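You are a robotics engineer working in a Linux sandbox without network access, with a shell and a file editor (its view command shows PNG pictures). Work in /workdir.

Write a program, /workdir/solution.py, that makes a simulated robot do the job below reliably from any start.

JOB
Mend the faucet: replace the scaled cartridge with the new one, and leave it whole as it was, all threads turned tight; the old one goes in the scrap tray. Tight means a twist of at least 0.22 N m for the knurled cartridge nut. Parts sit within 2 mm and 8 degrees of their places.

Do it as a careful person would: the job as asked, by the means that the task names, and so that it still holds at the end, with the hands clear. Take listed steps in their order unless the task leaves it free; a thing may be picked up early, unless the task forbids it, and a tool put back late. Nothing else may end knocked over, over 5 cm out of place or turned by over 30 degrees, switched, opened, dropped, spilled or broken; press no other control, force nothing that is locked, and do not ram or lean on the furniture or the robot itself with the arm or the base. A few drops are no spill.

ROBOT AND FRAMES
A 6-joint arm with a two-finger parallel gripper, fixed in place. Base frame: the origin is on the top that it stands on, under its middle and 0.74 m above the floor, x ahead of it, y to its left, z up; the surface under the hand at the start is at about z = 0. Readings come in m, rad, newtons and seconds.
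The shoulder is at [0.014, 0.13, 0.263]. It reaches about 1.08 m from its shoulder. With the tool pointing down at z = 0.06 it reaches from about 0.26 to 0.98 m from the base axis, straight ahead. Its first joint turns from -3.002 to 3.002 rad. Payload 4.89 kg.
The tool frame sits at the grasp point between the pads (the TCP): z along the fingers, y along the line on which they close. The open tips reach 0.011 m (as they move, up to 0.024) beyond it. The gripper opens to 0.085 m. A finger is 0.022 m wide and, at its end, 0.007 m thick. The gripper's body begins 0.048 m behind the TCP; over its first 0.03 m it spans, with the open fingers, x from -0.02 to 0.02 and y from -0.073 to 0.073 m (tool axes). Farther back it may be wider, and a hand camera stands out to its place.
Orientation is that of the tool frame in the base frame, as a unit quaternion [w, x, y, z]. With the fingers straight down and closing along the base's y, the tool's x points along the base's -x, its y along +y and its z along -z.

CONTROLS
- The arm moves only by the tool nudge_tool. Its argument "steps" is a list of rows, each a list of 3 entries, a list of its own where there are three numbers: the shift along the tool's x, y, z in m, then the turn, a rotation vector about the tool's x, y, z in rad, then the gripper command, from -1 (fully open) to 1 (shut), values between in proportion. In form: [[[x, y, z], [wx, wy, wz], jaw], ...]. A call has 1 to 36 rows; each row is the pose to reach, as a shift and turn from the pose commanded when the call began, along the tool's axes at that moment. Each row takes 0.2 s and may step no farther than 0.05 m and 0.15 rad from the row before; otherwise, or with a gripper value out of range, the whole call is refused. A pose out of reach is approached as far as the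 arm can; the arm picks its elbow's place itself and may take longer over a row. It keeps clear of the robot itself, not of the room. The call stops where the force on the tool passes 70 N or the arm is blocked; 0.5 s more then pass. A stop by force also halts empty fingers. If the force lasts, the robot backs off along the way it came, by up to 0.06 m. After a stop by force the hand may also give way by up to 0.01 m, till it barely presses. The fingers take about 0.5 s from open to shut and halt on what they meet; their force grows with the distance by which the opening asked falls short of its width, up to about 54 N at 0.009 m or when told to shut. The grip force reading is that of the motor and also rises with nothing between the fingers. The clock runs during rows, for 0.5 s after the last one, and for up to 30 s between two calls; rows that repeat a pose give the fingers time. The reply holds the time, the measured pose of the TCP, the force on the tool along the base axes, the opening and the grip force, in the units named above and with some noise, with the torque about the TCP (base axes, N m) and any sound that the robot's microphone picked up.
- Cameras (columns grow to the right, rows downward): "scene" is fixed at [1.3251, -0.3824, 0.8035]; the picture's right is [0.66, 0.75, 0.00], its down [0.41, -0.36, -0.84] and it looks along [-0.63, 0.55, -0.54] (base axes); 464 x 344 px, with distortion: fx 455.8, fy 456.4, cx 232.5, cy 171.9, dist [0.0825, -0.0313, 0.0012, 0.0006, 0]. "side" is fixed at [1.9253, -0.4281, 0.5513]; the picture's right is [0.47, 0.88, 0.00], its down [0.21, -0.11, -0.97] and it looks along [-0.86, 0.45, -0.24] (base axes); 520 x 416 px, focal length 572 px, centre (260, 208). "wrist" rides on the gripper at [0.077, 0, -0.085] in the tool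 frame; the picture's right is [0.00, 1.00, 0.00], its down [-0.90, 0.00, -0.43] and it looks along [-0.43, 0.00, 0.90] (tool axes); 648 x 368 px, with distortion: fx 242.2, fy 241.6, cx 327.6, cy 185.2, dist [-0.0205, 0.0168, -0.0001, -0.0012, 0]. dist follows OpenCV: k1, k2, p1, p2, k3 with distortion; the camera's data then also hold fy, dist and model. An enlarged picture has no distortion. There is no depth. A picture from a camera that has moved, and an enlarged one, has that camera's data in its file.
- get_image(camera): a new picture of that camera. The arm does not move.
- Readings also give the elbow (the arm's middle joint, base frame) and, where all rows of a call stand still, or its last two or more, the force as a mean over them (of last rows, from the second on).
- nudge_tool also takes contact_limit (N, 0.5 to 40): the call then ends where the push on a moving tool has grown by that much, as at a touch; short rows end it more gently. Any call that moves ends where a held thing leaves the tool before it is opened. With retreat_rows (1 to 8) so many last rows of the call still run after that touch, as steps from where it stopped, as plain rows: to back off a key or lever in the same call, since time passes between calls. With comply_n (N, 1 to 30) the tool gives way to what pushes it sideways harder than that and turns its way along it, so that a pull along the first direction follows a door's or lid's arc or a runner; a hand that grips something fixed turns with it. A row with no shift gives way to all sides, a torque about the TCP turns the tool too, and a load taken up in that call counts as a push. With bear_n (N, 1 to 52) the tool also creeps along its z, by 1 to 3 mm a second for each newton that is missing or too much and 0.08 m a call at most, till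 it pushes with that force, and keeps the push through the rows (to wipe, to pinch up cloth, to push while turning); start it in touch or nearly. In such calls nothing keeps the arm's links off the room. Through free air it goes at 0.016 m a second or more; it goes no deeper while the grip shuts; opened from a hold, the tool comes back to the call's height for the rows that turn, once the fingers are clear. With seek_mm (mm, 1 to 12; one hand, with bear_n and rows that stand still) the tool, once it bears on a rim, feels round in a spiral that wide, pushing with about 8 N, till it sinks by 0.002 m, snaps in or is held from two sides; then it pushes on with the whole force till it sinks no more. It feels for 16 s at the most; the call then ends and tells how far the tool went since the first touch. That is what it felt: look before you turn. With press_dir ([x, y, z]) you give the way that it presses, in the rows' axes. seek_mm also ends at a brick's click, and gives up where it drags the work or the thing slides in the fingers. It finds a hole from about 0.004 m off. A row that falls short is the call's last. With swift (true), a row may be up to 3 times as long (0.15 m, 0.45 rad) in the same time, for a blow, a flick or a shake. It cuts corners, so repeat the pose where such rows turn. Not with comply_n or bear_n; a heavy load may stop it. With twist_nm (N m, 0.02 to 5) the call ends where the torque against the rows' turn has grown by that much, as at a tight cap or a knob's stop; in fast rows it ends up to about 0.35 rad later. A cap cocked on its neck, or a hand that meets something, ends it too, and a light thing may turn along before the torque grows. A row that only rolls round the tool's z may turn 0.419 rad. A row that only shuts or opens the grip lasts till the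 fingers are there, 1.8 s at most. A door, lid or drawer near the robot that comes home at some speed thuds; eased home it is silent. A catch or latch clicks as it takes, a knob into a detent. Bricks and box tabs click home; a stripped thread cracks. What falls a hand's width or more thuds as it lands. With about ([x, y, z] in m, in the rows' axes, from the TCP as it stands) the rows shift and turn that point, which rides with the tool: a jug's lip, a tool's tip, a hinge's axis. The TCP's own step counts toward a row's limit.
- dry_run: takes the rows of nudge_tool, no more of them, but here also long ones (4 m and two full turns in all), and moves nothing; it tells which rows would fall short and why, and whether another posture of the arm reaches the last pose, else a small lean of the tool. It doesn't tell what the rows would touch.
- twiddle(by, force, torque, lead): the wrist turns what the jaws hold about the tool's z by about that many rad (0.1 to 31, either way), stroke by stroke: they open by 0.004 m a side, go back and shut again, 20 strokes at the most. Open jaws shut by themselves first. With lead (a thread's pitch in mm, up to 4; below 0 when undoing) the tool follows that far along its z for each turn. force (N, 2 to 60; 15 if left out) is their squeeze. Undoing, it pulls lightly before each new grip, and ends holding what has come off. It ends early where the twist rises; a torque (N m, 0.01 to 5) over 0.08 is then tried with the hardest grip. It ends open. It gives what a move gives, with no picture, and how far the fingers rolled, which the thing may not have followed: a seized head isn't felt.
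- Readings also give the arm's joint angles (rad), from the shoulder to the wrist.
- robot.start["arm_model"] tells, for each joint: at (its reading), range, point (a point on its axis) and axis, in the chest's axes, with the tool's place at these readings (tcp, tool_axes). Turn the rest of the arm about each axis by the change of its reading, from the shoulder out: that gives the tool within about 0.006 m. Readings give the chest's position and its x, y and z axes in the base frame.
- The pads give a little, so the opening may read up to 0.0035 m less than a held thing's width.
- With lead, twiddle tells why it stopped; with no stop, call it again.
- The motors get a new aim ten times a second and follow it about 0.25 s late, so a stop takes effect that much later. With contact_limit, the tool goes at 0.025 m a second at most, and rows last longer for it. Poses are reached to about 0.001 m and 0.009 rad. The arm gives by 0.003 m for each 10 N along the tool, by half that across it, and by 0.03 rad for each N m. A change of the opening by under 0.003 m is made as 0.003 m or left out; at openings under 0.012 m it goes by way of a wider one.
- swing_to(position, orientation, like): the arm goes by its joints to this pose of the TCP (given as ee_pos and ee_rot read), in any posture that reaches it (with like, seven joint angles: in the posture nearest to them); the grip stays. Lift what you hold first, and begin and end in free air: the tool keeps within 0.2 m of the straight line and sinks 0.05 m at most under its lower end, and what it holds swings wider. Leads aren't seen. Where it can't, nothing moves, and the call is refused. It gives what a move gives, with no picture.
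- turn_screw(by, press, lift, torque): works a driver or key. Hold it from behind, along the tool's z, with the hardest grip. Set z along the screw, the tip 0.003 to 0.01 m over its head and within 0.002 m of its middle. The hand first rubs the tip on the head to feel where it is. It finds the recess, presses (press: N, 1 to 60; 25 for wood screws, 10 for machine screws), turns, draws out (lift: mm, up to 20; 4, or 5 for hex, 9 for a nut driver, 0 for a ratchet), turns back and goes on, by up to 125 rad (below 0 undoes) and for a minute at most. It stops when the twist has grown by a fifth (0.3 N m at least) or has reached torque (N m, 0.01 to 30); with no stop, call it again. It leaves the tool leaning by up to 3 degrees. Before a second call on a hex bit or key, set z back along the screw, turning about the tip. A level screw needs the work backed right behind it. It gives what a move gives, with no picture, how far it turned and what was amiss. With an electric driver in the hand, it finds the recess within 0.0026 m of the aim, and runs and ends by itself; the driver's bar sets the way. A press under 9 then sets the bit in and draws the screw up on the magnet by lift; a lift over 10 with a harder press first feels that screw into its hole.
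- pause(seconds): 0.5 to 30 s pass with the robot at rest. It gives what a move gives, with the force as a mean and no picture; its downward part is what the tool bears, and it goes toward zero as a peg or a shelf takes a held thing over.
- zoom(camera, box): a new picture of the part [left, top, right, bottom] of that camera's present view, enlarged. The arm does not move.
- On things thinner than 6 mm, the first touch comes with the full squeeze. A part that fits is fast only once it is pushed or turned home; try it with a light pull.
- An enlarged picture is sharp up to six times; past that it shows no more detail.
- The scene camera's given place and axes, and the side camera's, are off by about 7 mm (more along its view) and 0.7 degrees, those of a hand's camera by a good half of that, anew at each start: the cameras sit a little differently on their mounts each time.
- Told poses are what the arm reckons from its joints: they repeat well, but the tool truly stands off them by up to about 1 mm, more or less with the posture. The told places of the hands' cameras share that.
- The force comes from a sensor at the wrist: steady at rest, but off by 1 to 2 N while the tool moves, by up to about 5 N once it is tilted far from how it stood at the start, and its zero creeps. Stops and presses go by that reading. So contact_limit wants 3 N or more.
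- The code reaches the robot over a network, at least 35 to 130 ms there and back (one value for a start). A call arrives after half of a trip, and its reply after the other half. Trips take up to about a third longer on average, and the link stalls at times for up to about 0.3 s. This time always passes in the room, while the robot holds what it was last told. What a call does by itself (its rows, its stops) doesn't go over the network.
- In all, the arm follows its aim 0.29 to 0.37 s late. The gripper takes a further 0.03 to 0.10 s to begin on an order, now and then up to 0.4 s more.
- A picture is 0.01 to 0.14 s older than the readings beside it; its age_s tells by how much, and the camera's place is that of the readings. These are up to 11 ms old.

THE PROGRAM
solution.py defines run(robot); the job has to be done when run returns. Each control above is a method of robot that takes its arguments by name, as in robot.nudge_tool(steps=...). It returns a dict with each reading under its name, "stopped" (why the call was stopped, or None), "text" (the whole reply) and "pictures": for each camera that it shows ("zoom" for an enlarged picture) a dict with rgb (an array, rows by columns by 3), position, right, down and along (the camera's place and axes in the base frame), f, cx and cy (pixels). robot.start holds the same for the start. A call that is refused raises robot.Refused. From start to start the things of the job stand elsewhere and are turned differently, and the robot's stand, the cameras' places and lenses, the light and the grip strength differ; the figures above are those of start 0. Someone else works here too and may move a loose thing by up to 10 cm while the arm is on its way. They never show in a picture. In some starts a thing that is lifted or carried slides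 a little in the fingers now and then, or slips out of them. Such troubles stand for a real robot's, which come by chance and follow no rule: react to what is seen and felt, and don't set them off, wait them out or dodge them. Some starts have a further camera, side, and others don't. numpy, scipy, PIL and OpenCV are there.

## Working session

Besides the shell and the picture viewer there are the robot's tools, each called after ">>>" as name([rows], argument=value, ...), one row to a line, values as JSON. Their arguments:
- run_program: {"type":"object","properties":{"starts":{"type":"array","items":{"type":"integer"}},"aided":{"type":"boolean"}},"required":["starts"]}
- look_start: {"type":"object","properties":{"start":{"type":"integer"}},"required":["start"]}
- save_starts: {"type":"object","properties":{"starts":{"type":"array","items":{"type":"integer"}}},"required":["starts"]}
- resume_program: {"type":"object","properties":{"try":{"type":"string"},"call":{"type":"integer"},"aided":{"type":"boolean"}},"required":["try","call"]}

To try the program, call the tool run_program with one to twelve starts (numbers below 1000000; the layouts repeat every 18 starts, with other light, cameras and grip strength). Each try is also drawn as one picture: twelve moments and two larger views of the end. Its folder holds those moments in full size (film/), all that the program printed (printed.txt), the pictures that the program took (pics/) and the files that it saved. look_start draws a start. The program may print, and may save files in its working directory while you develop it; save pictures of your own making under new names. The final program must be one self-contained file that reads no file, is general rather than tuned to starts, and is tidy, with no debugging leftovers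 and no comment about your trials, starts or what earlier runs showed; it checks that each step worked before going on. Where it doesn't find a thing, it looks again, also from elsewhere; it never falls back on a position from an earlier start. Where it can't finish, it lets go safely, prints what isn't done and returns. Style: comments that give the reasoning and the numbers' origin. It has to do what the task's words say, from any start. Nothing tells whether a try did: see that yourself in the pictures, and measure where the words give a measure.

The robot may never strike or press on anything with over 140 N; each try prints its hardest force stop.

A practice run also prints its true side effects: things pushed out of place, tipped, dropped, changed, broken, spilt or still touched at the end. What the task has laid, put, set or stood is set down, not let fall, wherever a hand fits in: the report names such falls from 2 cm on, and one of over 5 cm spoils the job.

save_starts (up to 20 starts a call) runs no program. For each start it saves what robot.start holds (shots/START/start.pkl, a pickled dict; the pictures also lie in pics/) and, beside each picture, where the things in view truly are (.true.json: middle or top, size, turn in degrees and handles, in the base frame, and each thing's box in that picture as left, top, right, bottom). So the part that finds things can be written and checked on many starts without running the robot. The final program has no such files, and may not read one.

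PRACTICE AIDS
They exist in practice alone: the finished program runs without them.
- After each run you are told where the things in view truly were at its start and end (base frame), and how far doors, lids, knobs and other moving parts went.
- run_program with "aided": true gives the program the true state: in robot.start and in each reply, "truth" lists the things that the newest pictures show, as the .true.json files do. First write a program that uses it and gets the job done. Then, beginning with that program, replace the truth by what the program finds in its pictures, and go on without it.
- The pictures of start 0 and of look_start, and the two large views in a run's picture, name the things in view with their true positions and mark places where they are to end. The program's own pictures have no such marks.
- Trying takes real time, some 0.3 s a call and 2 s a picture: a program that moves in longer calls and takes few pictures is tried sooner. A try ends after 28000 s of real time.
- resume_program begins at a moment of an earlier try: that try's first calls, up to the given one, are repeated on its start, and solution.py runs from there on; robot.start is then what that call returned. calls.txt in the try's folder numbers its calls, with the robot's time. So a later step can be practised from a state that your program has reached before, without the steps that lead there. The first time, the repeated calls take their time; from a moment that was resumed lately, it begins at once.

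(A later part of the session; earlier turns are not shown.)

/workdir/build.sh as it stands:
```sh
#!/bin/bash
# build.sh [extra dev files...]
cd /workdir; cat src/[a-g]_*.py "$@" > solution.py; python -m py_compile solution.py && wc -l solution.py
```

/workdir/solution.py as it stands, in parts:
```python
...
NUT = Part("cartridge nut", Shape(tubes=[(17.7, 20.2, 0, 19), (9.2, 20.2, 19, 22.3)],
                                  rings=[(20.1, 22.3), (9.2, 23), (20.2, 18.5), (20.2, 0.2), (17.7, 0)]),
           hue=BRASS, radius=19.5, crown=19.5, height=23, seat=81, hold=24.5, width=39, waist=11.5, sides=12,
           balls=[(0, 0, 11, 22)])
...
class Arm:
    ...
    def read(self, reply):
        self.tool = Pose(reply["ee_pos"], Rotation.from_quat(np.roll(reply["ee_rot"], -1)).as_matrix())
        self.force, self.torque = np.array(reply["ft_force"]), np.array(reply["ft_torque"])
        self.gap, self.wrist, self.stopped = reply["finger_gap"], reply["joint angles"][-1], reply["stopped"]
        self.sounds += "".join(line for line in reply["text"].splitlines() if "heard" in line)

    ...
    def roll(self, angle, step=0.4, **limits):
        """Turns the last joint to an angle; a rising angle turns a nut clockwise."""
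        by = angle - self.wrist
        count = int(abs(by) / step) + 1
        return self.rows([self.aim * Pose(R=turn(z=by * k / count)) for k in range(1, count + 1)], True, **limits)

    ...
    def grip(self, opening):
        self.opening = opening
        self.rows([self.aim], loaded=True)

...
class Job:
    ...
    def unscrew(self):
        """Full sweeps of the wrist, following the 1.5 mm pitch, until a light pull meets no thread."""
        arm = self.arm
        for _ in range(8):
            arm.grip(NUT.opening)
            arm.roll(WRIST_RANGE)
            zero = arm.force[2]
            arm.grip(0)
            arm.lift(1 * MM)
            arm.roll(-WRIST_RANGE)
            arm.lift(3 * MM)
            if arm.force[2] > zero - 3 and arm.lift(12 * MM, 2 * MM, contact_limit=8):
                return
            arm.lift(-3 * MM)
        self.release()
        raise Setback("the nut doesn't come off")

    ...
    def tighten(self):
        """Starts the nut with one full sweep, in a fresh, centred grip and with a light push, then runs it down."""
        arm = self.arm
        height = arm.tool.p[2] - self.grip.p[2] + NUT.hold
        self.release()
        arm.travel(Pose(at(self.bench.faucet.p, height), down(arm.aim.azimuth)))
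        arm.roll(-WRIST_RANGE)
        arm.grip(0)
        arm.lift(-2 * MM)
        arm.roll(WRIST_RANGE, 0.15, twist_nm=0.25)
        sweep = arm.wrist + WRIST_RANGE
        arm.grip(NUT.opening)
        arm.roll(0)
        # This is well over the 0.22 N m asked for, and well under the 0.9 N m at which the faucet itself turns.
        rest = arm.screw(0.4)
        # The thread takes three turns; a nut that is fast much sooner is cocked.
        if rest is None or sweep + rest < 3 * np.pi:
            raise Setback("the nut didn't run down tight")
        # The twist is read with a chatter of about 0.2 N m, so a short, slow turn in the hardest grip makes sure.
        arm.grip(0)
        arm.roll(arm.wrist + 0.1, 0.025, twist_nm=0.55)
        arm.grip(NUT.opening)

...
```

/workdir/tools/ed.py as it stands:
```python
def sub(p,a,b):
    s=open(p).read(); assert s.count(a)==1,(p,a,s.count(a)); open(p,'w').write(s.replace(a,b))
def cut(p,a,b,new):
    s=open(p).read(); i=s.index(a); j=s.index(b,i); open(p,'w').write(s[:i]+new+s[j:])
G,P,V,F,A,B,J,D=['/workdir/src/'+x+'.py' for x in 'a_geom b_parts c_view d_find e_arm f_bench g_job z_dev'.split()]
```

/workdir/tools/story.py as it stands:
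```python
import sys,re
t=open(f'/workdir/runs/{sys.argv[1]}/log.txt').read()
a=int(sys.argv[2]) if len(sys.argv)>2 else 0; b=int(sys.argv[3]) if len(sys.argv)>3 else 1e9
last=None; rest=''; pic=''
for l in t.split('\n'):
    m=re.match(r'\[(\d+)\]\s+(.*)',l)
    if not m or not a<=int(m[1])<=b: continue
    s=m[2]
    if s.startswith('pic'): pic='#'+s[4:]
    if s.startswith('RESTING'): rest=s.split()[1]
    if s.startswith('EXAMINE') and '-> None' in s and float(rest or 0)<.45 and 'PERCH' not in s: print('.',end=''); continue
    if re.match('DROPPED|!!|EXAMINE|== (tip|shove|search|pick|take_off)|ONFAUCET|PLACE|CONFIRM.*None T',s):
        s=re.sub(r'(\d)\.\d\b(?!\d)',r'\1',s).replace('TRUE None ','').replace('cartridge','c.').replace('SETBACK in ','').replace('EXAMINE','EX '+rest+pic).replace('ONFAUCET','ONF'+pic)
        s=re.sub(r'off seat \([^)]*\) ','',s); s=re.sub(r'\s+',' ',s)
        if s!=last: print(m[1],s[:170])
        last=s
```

```bash
cd /workdir; grep -H TWIST runs/032*/log.txt; for s in 100 105; do echo; echo "== $s"; awk '/== tighten/{f=1} f{print} /TWIST/{f=0}' runs/032_start$s/log.txt | tail -16 | cut -c1-230; done
```

```text
runs/032_start100/log.txt:[372]   TWIST -0.31 -0.70 -0.33 -0.19 -0.41 -0.51 -0.32
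runs/032_start105/log.txt:[364]   TWIST -0.33 -0.08 -0.33 -0.34 -0.21 -0.02 -0.18
runs/032_start107/log.txt:[494]   TWIST -0.54 -0.32 -0.16 -0.66 -0.44 -0.95 -0.85
runs/032_start109/log.txt:[376]   TWIST -0.43 -0.43 -0.50 -0.71 -0.96 -0.78 -0.95
runs/032_start110/log.txt:[354]   TWIST -0.43 -0.76 -0.59 -0.87 -0.97 -0.72 -0.67
runs/032_start111/log.txt:[368]   TWIST -0.61 -0.70 -0.67 -0.57 -0.34 -0.52 -0.41

== 100
[287]     p=(307.7 -532.0 119.9) az=102 ln=0 q7=-0.00 F=(0.4 -0.2 -0.1) T=(0.02 0.06 0.04) gap=53.2
[348]     p=(307.5 -531.9 117.7) az=110 ln=1 q7=-0.14 F=(0.1 0.4 0.1) T=(-0.07 0.04 0.01) gap=58.8 fingers rolled: 13.352 strokes: 7 stopped: the twist at the wrist rose to the torque asked for
[349]     p=(307.5 -531.9 117.9) az=110 ln=1 q7=-0.14 F=(1.3 0.5 0.7) T=(-0.11 0.47 0.22) gap=38.8
[350]     p=(307.5 -531.9 117.9) az=109 ln=1 q7=-0.13 F=(0.6 -0.9 0.3) T=(0.28 -0.75 -0.17) gap=38.8 stopped in row 3: the torque grew by the amount asked; the commanded pose is now the measured one
[351]     p=(307.5 -531.9 117.8) az=110 ln=1 q7=-0.14 F=(0.1 0.1 0.1) T=(0.00 0.03 0.05) gap=52.9
[353]     p=(307.5 -531.9 118.0) az=110 ln=1 q7=-0.14 F=(0.3 2.0 1.5) T=(-0.27 0.87 0.09) gap=38.8
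[354]     p=(307.5 -531.9 117.9) az=110 ln=1 q7=-0.14 F=(2.3 0.3 -0.7) T=(0.19 -0.48 -0.31) gap=38.8
[355]     p=(307.5 -531.8 117.8) az=111 ln=1 q7=-0.16 F=(-0.8 -1.9 0.1) T=(0.11 0.21 -0.70) gap=38.8
[356]     p=(307.6 -531.8 117.7) az=112 ln=1 q7=-0.18 F=(0.5 2.4 1.5) T=(-0.49 0.90 -0.33) gap=38.8
[356]     p=(307.5 -531.9 117.6) az=113 ln=1 q7=-0.20 F=(3.4 1.6 0.2) T=(0.00 0.50 -0.19) gap=38.8
[357]     p=(307.6 -531.9 117.5) az=114 ln=1 q7=-0.22 F=(0.9 -0.6 0.3) T=(0.32 -0.72 -0.41) gap=39.3
[358]     p=(307.6 -531.9 117.5) az=115 ln=1 q7=-0.24 F=(-0.5 -1.7 -0.3) T=(0.17 -0.57 -0.51) gap=39.3
[359]     p=(307.6 -531.9 117.4) az=117 ln=1 q7=-0.27 F=(1.6 -0.6 -0.1) T=(0.33 -0.62 -0.32) gap=39.3
[360]     p=(307.6 -531.9 117.4) az=117 ln=1 q7=-0.28 F=(0.5 0.4 -0.3) T=(-0.07 0.09 0.02) gap=52.9
[372]     p=(307.7 -532.0 118.0) az=116 ln=1 q7=-0.25 F=(-0.1 -0.2 0.2) T=(0.02 0.00 0.04) gap=58.0 fingers rolled: 0.0 strokes: 2 stopped: the twist at the wrist rose to the torque asked for
[372]   TWIST -0.31 -0.70 -0.33 -0.19 -0.41 -0.51 -0.32

== 105
[276]     p=(221.9 -486.4 120.0) az=93 ln=0 q7=-0.01 F=(0.2 0.5 0.4) T=(-0.05 0.06 -0.01) gap=52.8
[337]     p=(221.8 -485.2 117.7) az=107 ln=0 q7=-0.24 F=(-0.6 0.0 0.1) T=(0.01 -0.06 0.01) gap=60.0 fingers rolled: 13.02 strokes: 7 stopped: the twist at the wrist rose to the torque asked for
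[339]     p=(221.8 -485.1 117.9) az=107 ln=0 q7=-0.24 F=(1.2 2.2 1.6) T=(-0.26 0.56 0.32) gap=39.2
[342]     p=(221.9 -485.0 117.8) az=102 ln=0 q7=-0.15 F=(-2.4 -0.5 -0.3) T=(0.39 -0.73 0.05) gap=38.8
[343]     p=(221.9 -485.1 117.7) az=102 ln=0 q7=-0.15 F=(-0.2 0.1 0.0) T=(-0.01 0.00 -0.01) gap=52.8
[344]     p=(222.0 -485.0 117.8) az=102 ln=0 q7=-0.14 F=(-1.6 -2.0 0.1) T=(0.00 0.44 -0.05) gap=38.8
[345]     p=(221.9 -485.0 117.8) az=102 ln=0 q7=-0.15 F=(0.4 -0.3 0.5) T=(-0.44 0.71 -0.33) gap=38.8
[346]     p=(221.9 -485.0 117.8) az=103 ln=0 q7=-0.17 F=(2.2 1.6 0.0) T=(-0.25 0.14 -0.08) gap=38.8
[347]     p=(221.9 -485.0 117.8) az=104 ln=0 q7=-0.19 F=(1.6 1.3 0.5) T=(0.23 -0.38 -0.33) gap=38.8
[348]     p=(221.9 -485.0 117.8) az=105 ln=0 q7=-0.21 F=(2.6 1.4 0.6) T=(-0.44 0.08 -0.34) gap=38.8
[348]     p=(221.9 -485.0 117.8) az=107 ln=0 q7=-0.24 F=(0.3 1.7 0.9) T=(0.22 -0.63 -0.21) gap=38.8
[349]     p=(221.9 -485.0 117.8) az=108 ln=0 q7=-0.26 F=(3.4 1.2 0.2) T=(-0.22 0.30 -0.02) gap=38.8
[350]     p=(221.9 -485.0 117.7) az=109 ln=0 q7=-0.28 F=(2.6 1.3 -0.5) T=(-0.25 0.10 -0.18) gap=38.8
[351]     p=(221.8 -485.0 117.7) az=110 ln=0 q7=-0.29 F=(-0.2 0.0 -0.3) T=(0.01 -0.01 -0.01) gap=52.8
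[364]     p=(221.9 -485.0 117.7) az=102 ln=0 q7=-0.16 F=(-0.5 0.5 -0.1) T=(-0.05 -0.06 -0.01) gap=58.0 fingers rolled: 0.017 strokes: 2 stopped: the twist at the wrist rose to the torque asked for
[364]   TWIST -0.33 -0.08 -0.33 -0.34 -0.21 -0.02 -0.18
```

```bash
cd /workdir; python tools/story.py 032_start105 | cut -c1-200 | head -70; echo; python tools/story.py 032_start107 | cut -c1-200 | head -70
```

```text
41 EX 0.70#10 new c. (295 -644 41) -> (293 -649 11) az=117 tilt=0 ERR (-0 -0 -0) -0 truetilt=0
48 ONF#11 lever 0.87 (220 -486 123) az=-155 tilt=0 ERR (-1 -0 -0) -1 truetilt=0
48 == take_off lever
56 PLACE lever (325 -415 12) az=-90 tilt=0 30
74 ONF#13 sleeve 0.65 (220 -486 88) az=-154 tilt=0 ERR (-0 -0 -0) -0 truetilt=0
74 == take_off sleeve
83 PLACE sleeve (192 -356 12) az=-150 tilt=0 30
102 ONF#15 c. nut 0.77 (221 -486 93) az=-154 tilt=0 ERR (0 -0 1) -0 truetilt=0
102 == take_off c. nut
160 PLACE c. nut (173 -636 12) az=150 tilt=0 30
179 ONF#17 scaled c. 0.70 (221 -485 78) az=-155 tilt=0 ERR (-0 -0 0) -1 truetilt=0
179 == take_off scaled c.
202 == pick new c.
230 ONF#23 new c. 0.83 (221 -485 79) az=-154 tilt=1 ERR (-0 -0 1) -0 truetilt=0
230 == pick c. nut
366 ONF#27 c. nut 0.81 (221 -484 92) az=-153 tilt=0 ERR (-0 0 0) -134 truetilt=0
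366 == pick sleeve
374 CONFIRM sleeve None TRUE (265 -356 12) az=-150 tilt=0 truetilt=0
.380 !! pick the sleeve isn't to be seen
386 ONF#31 sleeve 0.55 None TRUE (265 -356 12) az=-150 tilt=0 truetilt=0
392 EX 0.32#33 PERCH sleeve (221 -485 135) -> None TRUE (265 -356 12) az=-150 tilt=0 truetilt=0
392 == search sleeve
438 EX 0.89#39 sleeve (265 -355 28) -> (264 -356 12) az=0 tilt=0 ERR (-0 0 -0) 150 truetilt=0
438 == pick sleeve
474 ONF#43 sleeve 0.79 (221 -484 88) az=-150 tilt=0 ERR (-0 0 -0) 152 truetilt=0
474 == pick lever
527 ONF#47 lever 0.87 (221 -485 123) az=-154 tilt=0 ERR (-0 -0 -0) -1 truetilt=0
536 EX 0.70#50 scaled c. (234 -752 45) -> (235 -752 15) az=-165 tilt=0 ERR (-0 0 -0) -0 truetilt=0

42 EX 0.78#10 new c. (454 383 29) -> (457 366 10) az=85 tilt=65 mid=(458 393 22) TRUE mid=(457 394 23) yaw=176 tilt=65
51 ONF#11 lever 0.84 (365 170 123) az=-122 tilt=0 ERR (0 -0 -0) 0 truetilt=0
51 == take_off lever
60 PLACE lever (411 296 12) az=-60 tilt=0 30
80 ONF#13 sleeve 0.67 (364 171 87) az=-122 tilt=0 ERR (0 0 -0) 0 truetilt=0
80 == take_off sleeve
90 PLACE sleeve (311 300 12) az=-90 tilt=0 30
112 ONF#15 c. nut 0.81 (364 170 93) az=-122 tilt=0 ERR (0 -0 0) 0 truetilt=0
112 == take_off c. nut
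182 PLACE c. nut (504 132 12) az=120 tilt=0 29
202 ONF#17 scaled c. 0.78 (364 170 79) az=-123 tilt=1 ERR (1 -0 1) -0 truetilt=0
202 == take_off scaled c.
228 == tip new c.
228 PLACE new c. (569 133 24) az=-60 tilt=90 28
272 EX 0.74#21 new c. (583 108 24) -> (570 133 25) az=-148 tilt=89 mid=(585 108 25) TRUE mid=(586 110 24) yaw=30 tilt=90
272 == tip new c.
272 PLACE new c. (583 108 12) az=90 tilt=0 30
320 EX 0.65#23 new c. (583 108 41) -> (586 107 11) az=82 tilt=2 ERR (1 -1 -0) 0 truetilt=0
320 == pick new c.
354 ONF#27 new c. 0.80 (364 170 79) az=-123 tilt=0 ERR (0 -0 1) -0 truetilt=0
354 == pick c. nut
496 ONF#31 c. nut 0.82 (364 171 92) az=-121 tilt=0 ERR (0 -0 -0) 134 truetilt=0
496 == pick sleeve
528 ONF#35 sleeve 0.82 (364 171 88) az=-121 tilt=0 ERR (0 -0 -0) -0 truetilt=0
528 == pick lever
538 CONFIRM lever None TRUE (465 210 12) az=-60 tilt=0 truetilt=0
.546 !! pick the lever isn't to be seen
550 == search lever
591 EX 0.87#44 lever (466 211 21) -> (466 210 12) az=-59 tilt=0 ERR (0 -0 -0) 0 truetilt=0
591 == pick lever
644 ONF#48 lever 0.88 (364 171 123) az=-121 tilt=0 ERR (0 -0 -0) 0 truetilt=0
654 EX 0.70#51 scaled c. (597 221 45) -> (597 221 16) az=-122 tilt=0 ERR (0 0 0) 0 truetilt=0
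```

```bash
cd /workdir; grep -n twiddle runs/032_start105/calls.txt runs/032_start100/calls.txt | cut -c1-200; cat > src/x3.py <<'EOF'

def run(robot):
    def yaw(tag):
        r = robot.get_image(camera='scene'); t = r.get('truth') or []; t = t['things'] if isinstance(t, dict) else t
        r2 = robot.get_image(camera='wrist'); t2 = r2.get('truth') or []; t2 = t2['things'] if isinstance(t2, dict) else t2
        d = {x['name']: x for x in list(t) + list(t2)}
        print(tag, [(n[-8:], d[n]['yaw']) for n in ('knurled cartridge nut', 'mixer faucet body') if n in d])
    def tw(by, torque):
        r = robot.twiddle(by=by, force=30, torque=torque, lead=1.5 if by > 0 else -1.5)
        yaw(f"twiddle {by} {torque}: rolled {r['fingers rolled']} {str(r['stopped'])[:50]}")
    def rows(rs, jaw, **k):
        r = robot.nudge_tool(steps=[[[0, 0, 0], [0, 0, a], jaw] for a in rs], **k)
        return r
    yaw('start')
    for jaw, name in ((0.2, 'soft'), (1, 'hard')):
        r = rows([0], jaw)
        out = [f"g={r['grip_force']:.0f}"]
        for i in range(5):
            r = rows([0] * 3, jaw); out.append('%.2f' % r['ft_torque'][2])
        out.append('|')
        for i in range(6):
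            r = rows([-0.02, -0.02, -0.02], jaw); out.append('%.2f' % r['ft_torque'][2])
        rows([0], -0.25)
        yaw(name + ' reverse ' + ' '.join(out))
    tw(1, 0.4); tw(1, 0.55); tw(-0.5, 0.25); tw(-0.5, 0.35)
EOF
./build.sh src/x3.py
```

```text
runs/032_start105/calls.txt:187:187 337.4 s twiddle
runs/032_start105/calls.txt:200:200 364.1 s twiddle
runs/032_start100/calls.txt:185:185 347.9 s twiddle
runs/032_start100/calls.txt:198:198 372.1 s twiddle
1673 solution.py
```

>>> resume_program(try="032_start105", call=187, aided=true)

```text
start 105: the program ran to its end; ended at 421 s after 44 calls; force stops 0; side effects: none; picture: runs/033_start105/film.png
truly, at the start (base frame, m): mixer faucet body middle [0.192, -0.5, 0.057], turned -64.0 degrees; new cartridge middle [0.293, -0.65, 0.041], turned -152.0 degrees; faucet sleeve middle [0.221, -0.486, 0.105], turned -64.0 degrees; mixer faucet lever middle [0.196, -0.498, 0.137], turned -64.0 degrees; mixer scrap top [0.236, -0.753, 0.016], turned 44.0 degrees; nail brush middle [0.61, 0.105, 0.011], turned 170.0 degrees; salts carton middle [0.495, 0.105, 0.01], turned -175.0 degrees; balm tin middle [0.605, 0.185, 0.01], turned 90.0 degrees; lavender soap middle [0.49, 0.185, 0.011], turned 175.0 degrees; teal gift box inner wall middle [0.56, 0.279, 0.002], turned to -0.0 degrees (shut 90.0, open 0.0); teal gift box wall top middle [0.56, 0.307, 0.002], turned to -0.0 degrees (shut 90.0, open 0.0)
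truly, at the end (base frame, m): mixer faucet body middle [0.193, -0.499, 0.057], turned -63.0 degrees; new cartridge middle [0.223, -0.486, 0.107], turned -63.0 degrees; knurled cartridge nut middle [0.222, -0.484, 0.104], turned 72.0 degrees; faucet sleeve middle [0.192, -0.356, 0.029], turned -60.0 degrees; mixer faucet lever middle [0.325, -0.444, 0.025], turned 0.0 degrees; scaled cartridge middle [0.236, -0.754, 0.045], turned -75.0 degrees; mixer scrap top [0.236, -0.753, 0.016], turned 44.0 degrees; beige work board middle [0.227, -0.543, 0.006], turned -98.0 degrees; scrap tray middle [0.236, -0.753, 0.023], turned 44.0 degrees; faucet leaflet middle [0.57, -0.51, 0.133], turned -83.0 degrees; mesh strainer middle [0.1, -0.84, 0.01], turned -99.0 degrees
truly, parts that move: teal gift box inner wall turns from 90 (shut) to 0 (open) degrees: -0 at the start, -0 to -0 on the way, -0 at the end; teal gift box wall top turns from 90 (shut) to 0 (open) degrees: -0 at the start, -0 to -0 on the way, -0 at the end
start [('idge nut', 74.0), ('cet body', -64.0)]
soft reverse g=26 0.02 -0.23 0.03 -0.24 -0.05 | -0.12 -0.01 0.05 -0.02 -0.05 -0.07 [('idge nut', 82.0), ('cet body', -64.0)]
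hard reverse g=53 -0.04 -0.07 0.10 0.04 -0.09 | -0.05 -0.03 0.02 0.04 0.00 -0.03 [('idge nut', 89.0), ('cet body', -64.0)]
twiddle 1 0.4: rolled 0.157 the twist at the wrist rose to the torque asked fo [('idge nut', 71.0), ('cet body', -63.0)]
twiddle 1 0.55: rolled 0.0 the twist at the wrist rose to the torque asked fo [('idge nut', 65.0), ('cet body', -63.0)]
twiddle -0.5 0.25: rolled 0.0 the twist at the wrist rose to the torque asked fo [('idge nut', 69.0), ('cet body', -63.0)]
twiddle -0.5 0.35: rolled 0.0 the twist at the wrist rose to the torque asked fo [('idge nut', 72.0), ('cet body', -63.0)]
```

```bash
cd /workdir; grep -n twiddle runs/032_start110/calls.txt; cat > src/x3.py <<'EOF'

def run(robot):
    def yaw():
        r2 = robot.get_image(camera='wrist'); t2 = r2.get('truth') or []; t2 = t2['things'] if isinstance(t2, dict) else t2
        d = {x['name']: x for x in list(t2)}
        return [d[n]['yaw'] for n in ('knurled cartridge nut', 'mixer faucet body') if n in d]
    def rows(rs, jaw, **k):
        return robot.nudge_tool(steps=[[[0, 0, 0], [0, 0, a], jaw] for a in rs], **k)
    print('start', yaw())
    rows([0], 1)
    rows([-.1, -.2, -.3], 1); print('loose', yaw())
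    for i in range(18):
        r = rows([.03], 1); s = [r['ft_torque'][2]]
        s += [robot.pause(seconds=.5)['ft_torque'][2] for _ in range(5)]
        print('%.2f' % r['joint angles'][-1], yaw(), ' '.join('%.2f' % x for x in s), 'mean %.2f' % np.mean(s))
    rows([0], -.25); print('open', yaw())
EOF
./build.sh src/x3.py
```

```text
186:186 329.2 s twiddle
199:199 354.5 s twiddle
1664 solution.py
```

>>> resume_program(try="032_start105", call=187, aided=true)

```text
start 105: the program ran to its end; ended at 450 s after 132 calls; force stops 0; side effects: none; picture: runs/034_start105/film.png
truly, at the start (base frame, m): mixer faucet body middle [0.192, -0.5, 0.057], turned -64.0 degrees; new cartridge middle [0.293, -0.65, 0.041], turned -152.0 degrees; faucet sleeve middle [0.221, -0.486, 0.105], turned -64.0 degrees; mixer faucet lever middle [0.196, -0.498, 0.137], turned -64.0 degrees; mixer scrap top [0.236, -0.753, 0.016], turned 44.0 degrees; nail brush middle [0.61, 0.105, 0.011], turned 170.0 degrees; salts carton middle [0.495, 0.105, 0.01], turned -175.0 degrees; balm tin middle [0.605, 0.185, 0.01], turned 90.0 degrees; lavender soap middle [0.49, 0.185, 0.011], turned 175.0 degrees; teal gift box inner wall middle [0.56, 0.279, 0.002], turned to -0.0 degrees (shut 90.0, open 0.0); teal gift box wall top middle [0.56, 0.307, 0.002], turned to -0.0 degrees (shut 90.0, open 0.0)
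truly, at the end (base frame, m): mixer faucet body middle [0.192, -0.499, 0.057], turned -66.0 degrees; new cartridge middle [0.222, -0.487, 0.107], turned -66.0 degrees; knurled cartridge nut middle [0.222, -0.485, 0.104], turned 65.0 degrees; faucet sleeve middle [0.192, -0.356, 0.029], turned -60.0 degrees; mixer faucet lever middle [0.325, -0.444, 0.025], turned 0.0 degrees; scaled cartridge middle [0.236, -0.754, 0.045], turned -75.0 degrees; mixer scrap top [0.236, -0.753, 0.016], turned 44.0 degrees; beige work board middle [0.227, -0.543, 0.006], turned -98.0 degrees; scrap tray middle [0.236, -0.753, 0.023], turned 44.0 degrees; faucet leaflet middle [0.57, -0.51, 0.133], turned -83.0 degrees; mesh strainer middle [0.1, -0.84, 0.01], turned -99.0 degrees
truly, parts that move: teal gift box inner wall turns from 90 (shut) to 0 (open) degrees: -0 at the start, -0 to -0 on the way, -0 at the end; teal gift box wall top turns from 90 (shut) to 0 (open) degrees: -0 at the start, -0 to -0 on the way, -0 at the end
start [74.0, -64.0]
loose [92.0, -64.0]
-0.51 [90.0, -64.0] -0.03 -0.05 -0.04 -0.01 -0.03 -0.03 mean -0.03
-0.49 [89.0, -64.0] 0.03 0.04 0.03 0.05 0.04 0.02 mean 0.04
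-0.45 [87.0, -64.0] 0.02 0.02 0.02 0.03 -0.02 -0.02 mean 0.01
-0.43 [85.0, -64.0] -0.04 -0.01 -0.01 -0.01 -0.03 0.03 mean -0.01
-0.40 [84.0, -64.0] 0.07 -0.04 0.00 -0.04 -0.03 -0.04 mean -0.01
-0.37 [82.0, -64.0] 0.05 -0.02 0.05 0.07 0.07 0.02 mean 0.04
-0.34 [81.0, -64.0] 0.00 -0.09 -0.07 0.04 0.15 0.07 mean 0.02
-0.31 [79.0, -64.0] 0.23 0.03 -0.15 0.10 -0.13 -0.14 mean -0.01
-0.28 [78.0, -64.0] 0.12 0.20 -0.10 -0.07 -0.12 0.13 mean 0.03
-0.25 [76.0, -64.0] 0.00 0.24 -0.16 -0.09 -0.09 -0.19 mean -0.05
-0.22 [75.0, -64.0] 0.10 -0.10 -0.05 0.00 -0.05 -0.04 mean -0.02
-0.20 [74.0, -64.0] 0.17 0.08 0.00 -0.04 -0.07 -0.08 mean 0.01
-0.16 [72.0, -64.0] 0.46 0.44 0.35 0.35 0.25 0.28 mean 0.35
-0.13 [70.0, -64.0] 0.27 0.30 0.19 0.14 0.10 0.09 mean 0.18
-0.11 [69.0, -64.0] 0.37 0.21 0.12 0.06 0.11 0.10 mean 0.16
-0.08 [68.0, -65.0] 0.26 0.14 0.38 -0.08 0.15 0.22 mean 0.18
-0.05 [66.0, -66.0] 0.67 0.45 0.17 0.42 -0.04 0.27 mean 0.32
-0.02 [65.0, -66.0] 0.76 0.28 0.53 0.12 0.17 0.17 mean 0.34
open [65.0, -66.0]
```

>>> resume_program(try="032_start110", call=186, aided=true)

```text
start 110: the program ran to its end; ended at 447 s after 132 calls; force stops 0; side effects: none; picture: runs/035_start110/film.png
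truly, at the start (base frame, m): mixer faucet body middle [0.378, 0.122, 0.057], turned 25.0 degrees; new cartridge middle [0.616, 0.183, 0.041], turned 104.0 degrees; faucet sleeve middle [0.364, 0.152, 0.105], turned 25.0 degrees; mixer faucet lever middle [0.376, 0.126, 0.137], turned 25.0 degrees; mixer scrap top [0.617, 0.054, 0.016], turned 115.0 degrees; beige work board middle [0.457, 0.122, 0.006], turned -16.0 degrees; scrap tray middle [0.617, 0.054, 0.023], turned 115.0 degrees; faucet leaflet middle [0.455, 0.471, 0.133], turned 9.0 degrees
truly, at the end (base frame, m): mixer faucet body middle [0.377, 0.122, 0.057], turned 23.0 degrees; new cartridge middle [0.365, 0.153, 0.107], turned 22.0 degrees; knurled cartridge nut middle [0.364, 0.152, 0.104], turned -107.0 degrees; faucet sleeve middle [0.486, 0.219, 0.029], turned 30.0 degrees; mixer faucet lever middle [0.34, 0.268, 0.025], turned 90.0 degrees; scaled cartridge middle [0.618, 0.055, 0.045], turned 24.0 degrees; mixer scrap top [0.617, 0.054, 0.016], turned 115.0 degrees; beige work board middle [0.457, 0.122, 0.006], turned -16.0 degrees; scrap tray middle [0.617, 0.054, 0.023], turned 115.0 degrees; faucet leaflet middle [0.455, 0.471, 0.133], turned 9.0 degrees
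start [-105.0, 25.0]
loose [-91.0, 25.0]
-0.48 [-91.0, 25.0] 0.22 -0.02 0.42 0.09 -0.13 0.23 mean 0.13
-0.46 [-92.0, 25.0] 0.42 -0.03 0.41 0.32 -0.22 0.16 mean 0.18
-0.42 [-93.0, 25.0] 0.62 0.55 0.12 0.20 -0.03 0.43 mean 0.32
-0.39 [-95.0, 24.0] 0.68 0.56 -0.09 0.16 0.45 0.38 mean 0.36
-0.36 [-96.0, 24.0] 0.35 0.68 -0.04 0.57 0.18 -0.13 mean 0.27
-0.33 [-97.0, 24.0] 0.61 0.33 0.65 -0.16 0.51 0.04 mean 0.33
-0.30 [-99.0, 24.0] 0.69 0.51 0.62 -0.01 0.62 0.17 mean 0.43
-0.27 [-100.0, 24.0] 0.32 0.49 -0.03 -0.13 0.22 0.14 mean 0.17
-0.25 [-101.0, 24.0] 0.48 0.54 0.73 0.69 0.50 -0.09 mean 0.48
-0.22 [-103.0, 23.0] 0.65 0.29 0.76 0.13 0.68 -0.09 mean 0.40
-0.18 [-104.0, 23.0] 0.52 0.16 0.58 0.05 0.53 0.14 mean 0.33
-0.16 [-104.0, 23.0] 0.81 0.45 0.40 0.30 0.13 0.46 mean 0.43
-0.12 [-105.0, 23.0] 0.77 0.30 0.37 0.44 0.34 0.21 mean 0.40
-0.10 [-106.0, 23.0] 0.69 0.13 0.45 0.52 0.14 0.44 mean 0.40
-0.07 [-106.0, 23.0] 0.67 0.28 0.45 -0.03 0.33 -0.04 mean 0.28
-0.02 [-106.0, 23.0] 0.41 0.32 0.41 -0.06 0.44 0.39 mean 0.32
0.00 [-107.0, 23.0] 0.59 0.06 0.46 -0.01 -0.15 -0.11 mean 0.14
0.03 [-107.0, 23.0] 0.50 0.43 0.01 0.41 0.12 -0.08 mean 0.23
open [-107.0, 23.0]
```

```bash
cd /workdir; cat > /tmp/e.py <<'EOF'
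import sys; sys.path.insert(0,'tools')
from ed import *
cut(J,'''        # The twist is read with a chatter''','''        arm.grip(NUT.opening)

    def fit''','''        # One jolt of the pads can end that run, so a slow turn adds a margin: the twist grows by about 2 N m a radian.
        arm.grip(0)
        arm.roll(arm.wrist + 0.15, 0.03, twist_nm=0.6)
''')
s=open(F).read(); open(F,'w').write('\n\n# ---------------------------------------------------------------- finding things in pictures\n\n'+s.lstrip('\n'))
EOF
python /tmp/e.py; ./build.sh; awk 'length>120{print FNR": "length}' solution.py; grep -n -i -E "DEV|truth|pickle|open\(|trial|debug|start [0-9]|earlier run" solution.py; grep -n -A24 "def tighten" solution.py; rm -rf old/src_final1; cp -r src old/src_final1; cp solution.py old/solution_final1.py
python - <<'EOF'
import ast,re
s=open('/workdir/solution.py').read(); t=ast.parse(s)
names=[n.name for n in ast.walk(t) if isinstance(n,(ast.FunctionDef,ast.ClassDef))]
names+=[x.id for n in t.body if isinstance(n,ast.Assign) for tt in n.targets for x in ast.walk(tt) if isinstance(x,ast.Name)]
print('used once:',[n for n in set(names) if len(re.findall(r'\b'+n+r'\b',s))<2])
for f in ast.walk(t):
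    if isinstance(f,ast.FunctionDef):
        st={x.id for x in ast.walk(f) if isinstance(x,ast.Name) and isinstance(x.ctx,ast.Store)}|{a.arg for a in f.args.args}
        ld={x.id for x in ast.walk(f) if isinstance(x,ast.Name) and isinstance(x.ctx,ast.Load)}
        if st-ld-{'_','self'}: print(f.name, st-ld-{'_','self'})
EOF
```

```text
1650 solution.py
1543:    def tighten(self):
1544-        """Starts the nut with one full sweep, in a fresh, centred grip and with a light push, then runs it down."""
1545-        arm = self.arm
1546-        height = arm.tool.p[2] - self.grip.p[2] + NUT.hold
1547-        self.release()
1548-        arm.travel(Pose(at(self.bench.faucet.p, height), down(arm.aim.azimuth)))
1549-        arm.roll(-WRIST_RANGE)
1550-        arm.grip(0)
1551-        arm.lift(-2 * MM)
1552-        arm.roll(WRIST_RANGE, 0.15, twist_nm=0.25)
1553-        sweep = arm.wrist + WRIST_RANGE
1554-        arm.grip(NUT.opening)
1555-        arm.roll(0)
1556-        # This is well over the 0.22 N m asked for, and well under the 0.9 N m at which the faucet itself turns.
1557-        rest = arm.screw(0.4)
1558-        # The thread takes three turns; a nut that is fast much sooner is cocked.
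1559-        if rest is None or sweep + rest < 3 * np.pi:
1560-            raise Setback("the nut didn't run down tight")
1561-        # One jolt of the pads can end that run, so a slow turn adds a margin: the twist grows by about 2 N m a radian.
1562-        arm.grip(0)
1563-        arm.roll(arm.wrist + 0.15, 0.03, twist_nm=0.6)
1564-        arm.grip(NUT.opening)
1565-
1566-    def fit(self, part):
1567-        arm, bench = self.arm, self.bench
used once: ['__call__', '__mul__']
```

>>> run_program(starts=[200,201,202,203,204,205,206,207,208,209,210,211])

```text
start 200: the program ran to its end; ended at 436 s after 257 calls; force stops 0; side effects: none; picture: runs/036_start200/film.png
truly, at the start (base frame, m): mixer faucet body middle [0.378, 0.122, 0.057], turned 25.0 degrees; new cartridge middle [0.616, 0.183, 0.041], turned 104.0 degrees; faucet sleeve middle [0.364, 0.152, 0.105], turned 25.0 degrees; mixer faucet lever middle [0.376, 0.126, 0.137], turned 25.0 degrees; mixer scrap top [0.617, 0.054, 0.016], turned 115.0 degrees; scrap tray middle [0.617, 0.054, 0.023], turned 115.0 degrees; beige work board middle [0.457, 0.122, 0.006], turned -16.0 degrees
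truly, at the end (base frame, m): mixer faucet body middle [0.377, 0.123, 0.057], turned 26.0 degrees; new cartridge middle [0.364, 0.154, 0.107], turned 26.0 degrees; faucet sleeve middle [0.363, 0.152, 0.105], turned 27.0 degrees; mixer faucet lever middle [0.375, 0.127, 0.137], turned 26.0 degrees; scaled cartridge middle [0.618, 0.055, 0.045], turned 24.0 degrees; mixer scrap top [0.617, 0.054, 0.016], turned 115.0 degrees; scrap tray middle [0.617, 0.054, 0.023], turned 115.0 degrees; beige work board middle [0.457, 0.122, 0.006], turned -16.0 degrees
The faucet is mended.

start 201: the program ran to its end; ended at 445 s after 272 calls; force stops 0; side effects: none; picture: runs/036_start201/film.png
truly, at the start (base frame, m): mixer faucet body middle [0.391, 0.299, 0.057], turned -55.0 degrees; new cartridge middle [0.644, 0.324, 0.041], turned 168.0 degrees; faucet sleeve middle [0.418, 0.318, 0.105], turned -55.0 degrees; mixer faucet lever middle [0.394, 0.302, 0.137], turned -55.0 degrees; mixer scrap top [0.6, 0.219, 0.016], turned -2.0 degrees; mesh strainer middle [0.74, 0.1, 0.01], turned -9.0 degrees; scrap tray middle [0.6, 0.219, 0.023], turned -2.0 degrees
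truly, at the end (base frame, m): mixer faucet body middle [0.391, 0.299, 0.057], turned -55.0 degrees; new cartridge middle [0.419, 0.317, 0.107], turned -54.0 degrees; faucet sleeve middle [0.417, 0.318, 0.105], turned -55.0 degrees; mixer faucet lever middle [0.395, 0.302, 0.137], turned -54.0 degrees; scaled cartridge middle [0.601, 0.218, 0.045], turned -63.0 degrees; mixer scrap top [0.6, 0.219, 0.016], turned -2.0 degrees; mesh strainer middle [0.74, 0.1, 0.01], turned -9.0 degrees; scrap tray middle [0.6, 0.219, 0.023], turned -2.0 degrees
The faucet is mended.

start 202: the program ran to its end; ended at 873 s after 497 calls; force stops 0; side effects: none; picture: runs/036_start202/film.png
truly, at the start (base frame, m): mixer faucet body middle [0.407, 0.187, 0.057], turned -9.0 degrees; new cartridge middle [0.635, 0.197, 0.041], turned 81.0 degrees; faucet sleeve middle [0.412, 0.22, 0.105], turned -9.0 degrees; mixer faucet lever middle [0.408, 0.191, 0.137], turned -9.0 degrees; mixer scrap top [0.557, 0.132, 0.016], turned 4.0 degrees; beige work board middle [0.451, 0.194, 0.006], turned -13.0 degrees; scrap tray middle [0.557, 0.132, 0.023], turned 4.0 degrees; faucet leaflet middle [0.499, 0.519, 0.133], turned 6.0 degrees
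truly, at the end (base frame, m): mixer faucet body middle [0.406, 0.189, 0.057], turned -8.0 degrees; new cartridge middle [0.413, 0.221, 0.107], turned -8.0 degrees; faucet sleeve middle [0.411, 0.221, 0.105], turned -8.0 degrees; mixer faucet lever middle [0.407, 0.193, 0.137], turned -8.0 degrees; scaled cartridge middle [0.559, 0.132, 0.045], turned -27.0 degrees; mixer scrap top [0.557, 0.132, 0.016], turned 4.0 degrees; beige work board middle [0.451, 0.194, 0.006], turned -13.0 degrees; scrap tray middle [0.557, 0.132, 0.023], turned 4.0 degrees; faucet leaflet middle [0.499, 0.519, 0.133], turned 6.0 degrees
Setback: the part slipped out of the fingers
Setback: the part slipped out of the fingers
Setback: the part slipped out of the fingers
Setback: the lever isn't to be seen
Setback: the part slipped out of the fingers
The faucet is mended.

start 203: the program ran to its end; ended at 462 s after 277 calls; force stops 0; side effects: none; picture: runs/036_start203/film.png
truly, at the start (base frame, m): mixer faucet body middle [0.397, 0.212, 0.057], turned -49.0 degrees; new cartridge middle [0.473, 0.383, 0.041], turned -6.0 degrees; faucet sleeve middle [0.422, 0.233, 0.105], turned -49.0 degrees; mixer faucet lever middle [0.4, 0.215, 0.137], turned -49.0 degrees; mixer scrap top [0.598, 0.286, 0.016], turned 3.0 degrees; faucet leaflet middle [0.389, 0.536, 0.133], turned 1.0 degrees; beige work board middle [0.446, 0.256, 0.006], turned -6.0 degrees
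truly, at the end (base frame, m): mixer faucet body middle [0.397, 0.212, 0.057], turned -49.0 degrees; new cartridge middle [0.423, 0.232, 0.107], turned -49.0 degrees; faucet sleeve middle [0.422, 0.233, 0.105], turned -49.0 degrees; mixer faucet lever middle [0.401, 0.214, 0.137], turned -48.0 degrees; scaled cartridge middle [0.599, 0.285, 0.045], turned -57.0 degrees; mixer scrap top [0.598, 0.286, 0.016], turned 3.0 degrees; faucet leaflet middle [0.389, 0.536, 0.133], turned 1.0 degrees
The faucet is mended.

start 204: the program ran to its end; ended at 442 s after 267 calls; force stops 0; side effects: none; picture: runs/036_start204/film.png
truly, at the start (base frame, m): mixer faucet body middle [0.382, 0.138, 0.057], turned -4.0 degrees; new cartridge middle [0.666, 0.202, 0.041], turned 71.0 degrees; faucet sleeve middle [0.385, 0.171, 0.105], turned -4.0 degrees; mixer faucet lever middle [0.382, 0.143, 0.137], turned -4.0 degrees; mixer scrap top [0.616, 0.068, 0.016], turned -8.0 degrees; scrap tray middle [0.616, 0.068, 0.023], turned -8.0 degrees; mesh strainer middle [0.79, 0.0, 0.01], turned -9.0 degrees; beige work board middle [0.461, 0.15, 0.006], turned -8.0 degrees
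truly, at the end (base frame, m): mixer faucet body middle [0.382, 0.139, 0.057], turned -4.0 degrees; new cartridge middle [0.386, 0.172, 0.107], turned -3.0 degrees; faucet sleeve middle [0.384, 0.172, 0.105], turned -7.0 degrees; mixer faucet lever middle [0.383, 0.143, 0.137], turned -3.0 degrees; scaled cartridge middle [0.618, 0.068, 0.045], turned -9.0 degrees; mixer scrap top [0.616, 0.068, 0.016], turned -8.0 degrees; scrap tray middle [0.616, 0.068, 0.023], turned -8.0 degrees; mesh strainer middle [0.79, 0.0, 0.01], turned -9.0 degrees; beige work board middle [0.461, 0.15, 0.006], turned -8.0 degrees
The faucet is mended.

start 205: the program ran to its end; ended at 451 s after 269 calls; force stops 0; side effects: none; picture: runs/036_start205/film.png
truly, at the start (base frame, m): mixer faucet body middle [0.466, 0.273, 0.057], turned 8.0 degrees; new cartridge middle [0.594, 0.375, 0.041], turned -91.0 degrees; faucet sleeve middle [0.462, 0.305, 0.105], turned 8.0 degrees; mixer faucet lever middle [0.466, 0.277, 0.137], turned 8.0 degrees; mixer scrap top [0.67, 0.228, 0.016], turned 2.0 degrees; faucet leaflet middle [0.536, 0.588, 0.133], turned 0.0 degrees; beige work board middle [0.504, 0.283, 0.006], turned 2.0 degrees
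truly, at the end (base frame, m): mixer faucet body middle [0.466, 0.273, 0.057], turned 9.0 degrees; new cartridge middle [0.463, 0.306, 0.107], turned 9.0 degrees; faucet sleeve middle [0.461, 0.306, 0.105], turned 8.0 degrees; mixer faucet lever middle [0.466, 0.278, 0.137], turned 9.0 degrees; scaled cartridge middle [0.673, 0.227, 0.045], turned 3.0 degrees; mixer scrap top [0.67, 0.228, 0.016], turned 2.0 degrees; faucet leaflet middle [0.536, 0.588, 0.133], turned 0.0 degrees; beige work board middle [0.504, 0.283, 0.006], turned 2.0 degrees
The faucet is mended.

start 206: the program ran to its end; ended at 452 s after 271 calls; force stops 0; side effects: none; picture: runs/036_start206/film.png
truly, at the start (base frame, m): mixer faucet body middle [0.418, 0.229, 0.057], turned 42.0 degrees; new cartridge middle [0.556, 0.296, 0.041], turned 173.0 degrees; faucet sleeve middle [0.397, 0.254, 0.105], turned 42.0 degrees; mixer faucet lever middle [0.415, 0.233, 0.137], turned 42.0 degrees; mixer scrap top [0.651, 0.219, 0.016], turned -21.0 degrees
truly, at the end (base frame, m): mixer faucet body middle [0.418, 0.229, 0.057], turned 42.0 degrees; new cartridge middle [0.397, 0.254, 0.107], turned 42.0 degrees; faucet sleeve middle [0.396, 0.254, 0.105], turned 41.0 degrees; mixer faucet lever middle [0.415, 0.232, 0.137], turned 41.0 degrees; scaled cartridge middle [0.652, 0.221, 0.045], turned 39.0 degrees; mixer scrap top [0.651, 0.219, 0.016], turned -21.0 degrees
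The faucet is mended.

start 207: the program ran to its end; ended at 445 s after 271 calls; force stops 0; side effects: none; picture: runs/036_start207/film.png
truly, at the start (base frame, m): mixer faucet body middle [0.404, 0.131, 0.057], turned -18.0 degrees; new cartridge middle [0.452, 0.303, 0.041], turned 90.0 degrees; faucet sleeve middle [0.414, 0.162, 0.105], turned -18.0 degrees; mixer faucet lever middle [0.405, 0.135, 0.137], turned -18.0 degrees; mixer scrap top [0.582, 0.272, 0.016], turned -141.0 degrees; faucet leaflet middle [0.404, 0.487, 0.133], turned 0.0 degrees
truly, at the end (base frame, m): mixer faucet body middle [0.404, 0.131, 0.057], turned -17.0 degrees; new cartridge middle [0.414, 0.162, 0.107], turned -17.0 degrees; faucet sleeve middle [0.413, 0.163, 0.105], turned -17.0 degrees; mixer faucet lever middle [0.405, 0.136, 0.137], turned -17.0 degrees; scaled cartridge middle [0.585, 0.271, 0.045], turned -21.0 degrees; mixer scrap top [0.582, 0.272, 0.016], turned -141.0 degrees; faucet leaflet middle [0.404, 0.487, 0.133], turned 0.0 degrees
The faucet is mended.

start 208: the program ran to its end; ended at 552 s after 309 calls; force stops 0; side effects: none; picture: runs/036_start208/film.png
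truly, at the start (base frame, m): mixer faucet body middle [0.339, -0.522, 0.057], turned 107.0 degrees; new cartridge middle [0.314, -0.226, 0.041], turned -114.0 degrees; faucet sleeve middle [0.308, -0.532, 0.105], turned 107.0 degrees; mixer faucet lever middle [0.335, -0.524, 0.137], turned 107.0 degrees; mixer scrap top [0.434, -0.295, 0.016], turned 83.0 degrees; scrap tray middle [0.434, -0.295, 0.023], turned 83.0 degrees; beige work board middle [0.354, -0.452, 0.006], turned 83.0 degrees
truly, at the end (base frame, m): mixer faucet body middle [0.339, -0.522, 0.057], turned 107.0 degrees; new cartridge middle [0.307, -0.53, 0.107], turned 107.0 degrees; faucet sleeve middle [0.308, -0.532, 0.105], turned 105.0 degrees; mixer faucet lever middle [0.335, -0.524, 0.137], turned 106.0 degrees; scaled cartridge middle [0.434, -0.295, 0.045], turned 114.0 degrees; mixer scrap top [0.434, -0.295, 0.016], turned 83.0 degrees; scrap tray middle [0.434, -0.295, 0.023], turned 83.0 degrees; beige work board middle [0.354, -0.452, 0.006], turned 83.0 degrees
Setback: the fingers didn't close on the sleeve
The faucet is mended.

start 209: the program ran to its end; ended at 521 s after 304 calls; force stops 0; side effects: none; picture: runs/036_start209/film.png
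truly, at the start (base frame, m): mixer faucet body middle [0.431, 0.275, 0.057], turned 3.0 degrees; new cartridge middle [0.624, 0.337, 0.041], turned -123.0 degrees; faucet sleeve middle [0.43, 0.308, 0.105], turned 3.0 degrees; mixer faucet lever middle [0.431, 0.279, 0.137], turned 3.0 degrees; mixer scrap top [0.635, 0.228, 0.016], turned 9.0 degrees; faucet leaflet middle [0.474, 0.598, 0.133], turned -1.0 degrees; beige work board middle [0.463, 0.263, 0.006], turned 9.0 degrees
truly, at the end (base frame, m): mixer faucet body middle [0.431, 0.276, 0.057], turned 3.0 degrees; new cartridge middle [0.431, 0.309, 0.107], turned 3.0 degrees; faucet sleeve middle [0.429, 0.309, 0.105], turned 2.0 degrees; mixer faucet lever middle [0.43, 0.28, 0.137], turned 2.0 degrees; scaled cartridge middle [0.637, 0.229, 0.045], turned -21.0 degrees; mixer scrap top [0.635, 0.228, 0.016], turned 9.0 degrees; faucet leaflet middle [0.474, 0.598, 0.133], turned -1.0 degrees; beige work board middle [0.463, 0.263, 0.006], turned 9.0 degrees
Setback: the lever isn't to be seen
The faucet is mended.

start 210: the program ran to its end; ended at 475 s after 289 calls; force stops 0; side effects: none; picture: runs/036_start210/film.png
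truly, at the start (base frame, m): mixer faucet body middle [0.322, -0.496, 0.057], turned 116.0 degrees; new cartridge middle [0.188, -0.375, 0.041], turned -43.0 degrees; faucet sleeve middle [0.293, -0.511, 0.105], turned 116.0 degrees; mixer faucet lever middle [0.318, -0.498, 0.137], turned 116.0 degrees; mixer scrap top [0.326, -0.256, 0.016], turned 104.0 degrees; mesh strainer middle [0.45, -0.11, 0.01], turned 81.0 degrees; scrap tray middle [0.326, -0.256, 0.023], turned 104.0 degrees
truly, at the end (base frame, m): mixer faucet body middle [0.32, -0.492, 0.057], turned 123.0 degrees; new cartridge middle [0.292, -0.509, 0.107], turned 123.0 degrees; faucet sleeve middle [0.293, -0.51, 0.105], turned 120.0 degrees; mixer faucet lever middle [0.317, -0.494, 0.137], turned 124.0 degrees; scaled cartridge middle [0.325, -0.256, 0.045], turned 105.0 degrees; mixer scrap top [0.326, -0.257, 0.016], turned 104.0 degrees; mesh strainer middle [0.45, -0.11, 0.01], turned 81.0 degrees; scrap tray middle [0.326, -0.257, 0.023], turned 104.0 degrees
The faucet is mended.

start 211: the program ran to its end; ended at 472 s after 273 calls; force stops 0; side effects: none; picture: runs/036_start211/film.png
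truly, at the start (base frame, m): mixer faucet body middle [0.38, 0.273, 0.057], turned -16.0 degrees; new cartridge middle [0.519, 0.423, 0.041], turned 43.0 degrees; faucet sleeve middle [0.389, 0.305, 0.105], turned -16.0 degrees; mixer faucet lever middle [0.381, 0.277, 0.137], turned -16.0 degrees; mixer scrap top [0.654, 0.304, 0.016], turned 175.0 degrees; faucet leaflet middle [0.427, 0.585, 0.133], turned 8.0 degrees
truly, at the end (base frame, m): mixer faucet body middle [0.379, 0.273, 0.057], turned -16.0 degrees; new cartridge middle [0.39, 0.304, 0.107], turned -15.0 degrees; faucet sleeve middle [0.388, 0.305, 0.105], turned -16.0 degrees; mixer faucet lever middle [0.381, 0.277, 0.137], turned -15.0 degrees; scaled cartridge middle [0.654, 0.304, 0.045], turned -6.0 degrees; mixer scrap top [0.654, 0.304, 0.016], turned 175.0 degrees; faucet leaflet middle [0.427, 0.585, 0.133], turned 8.0 degrees
The faucet is mended.
```

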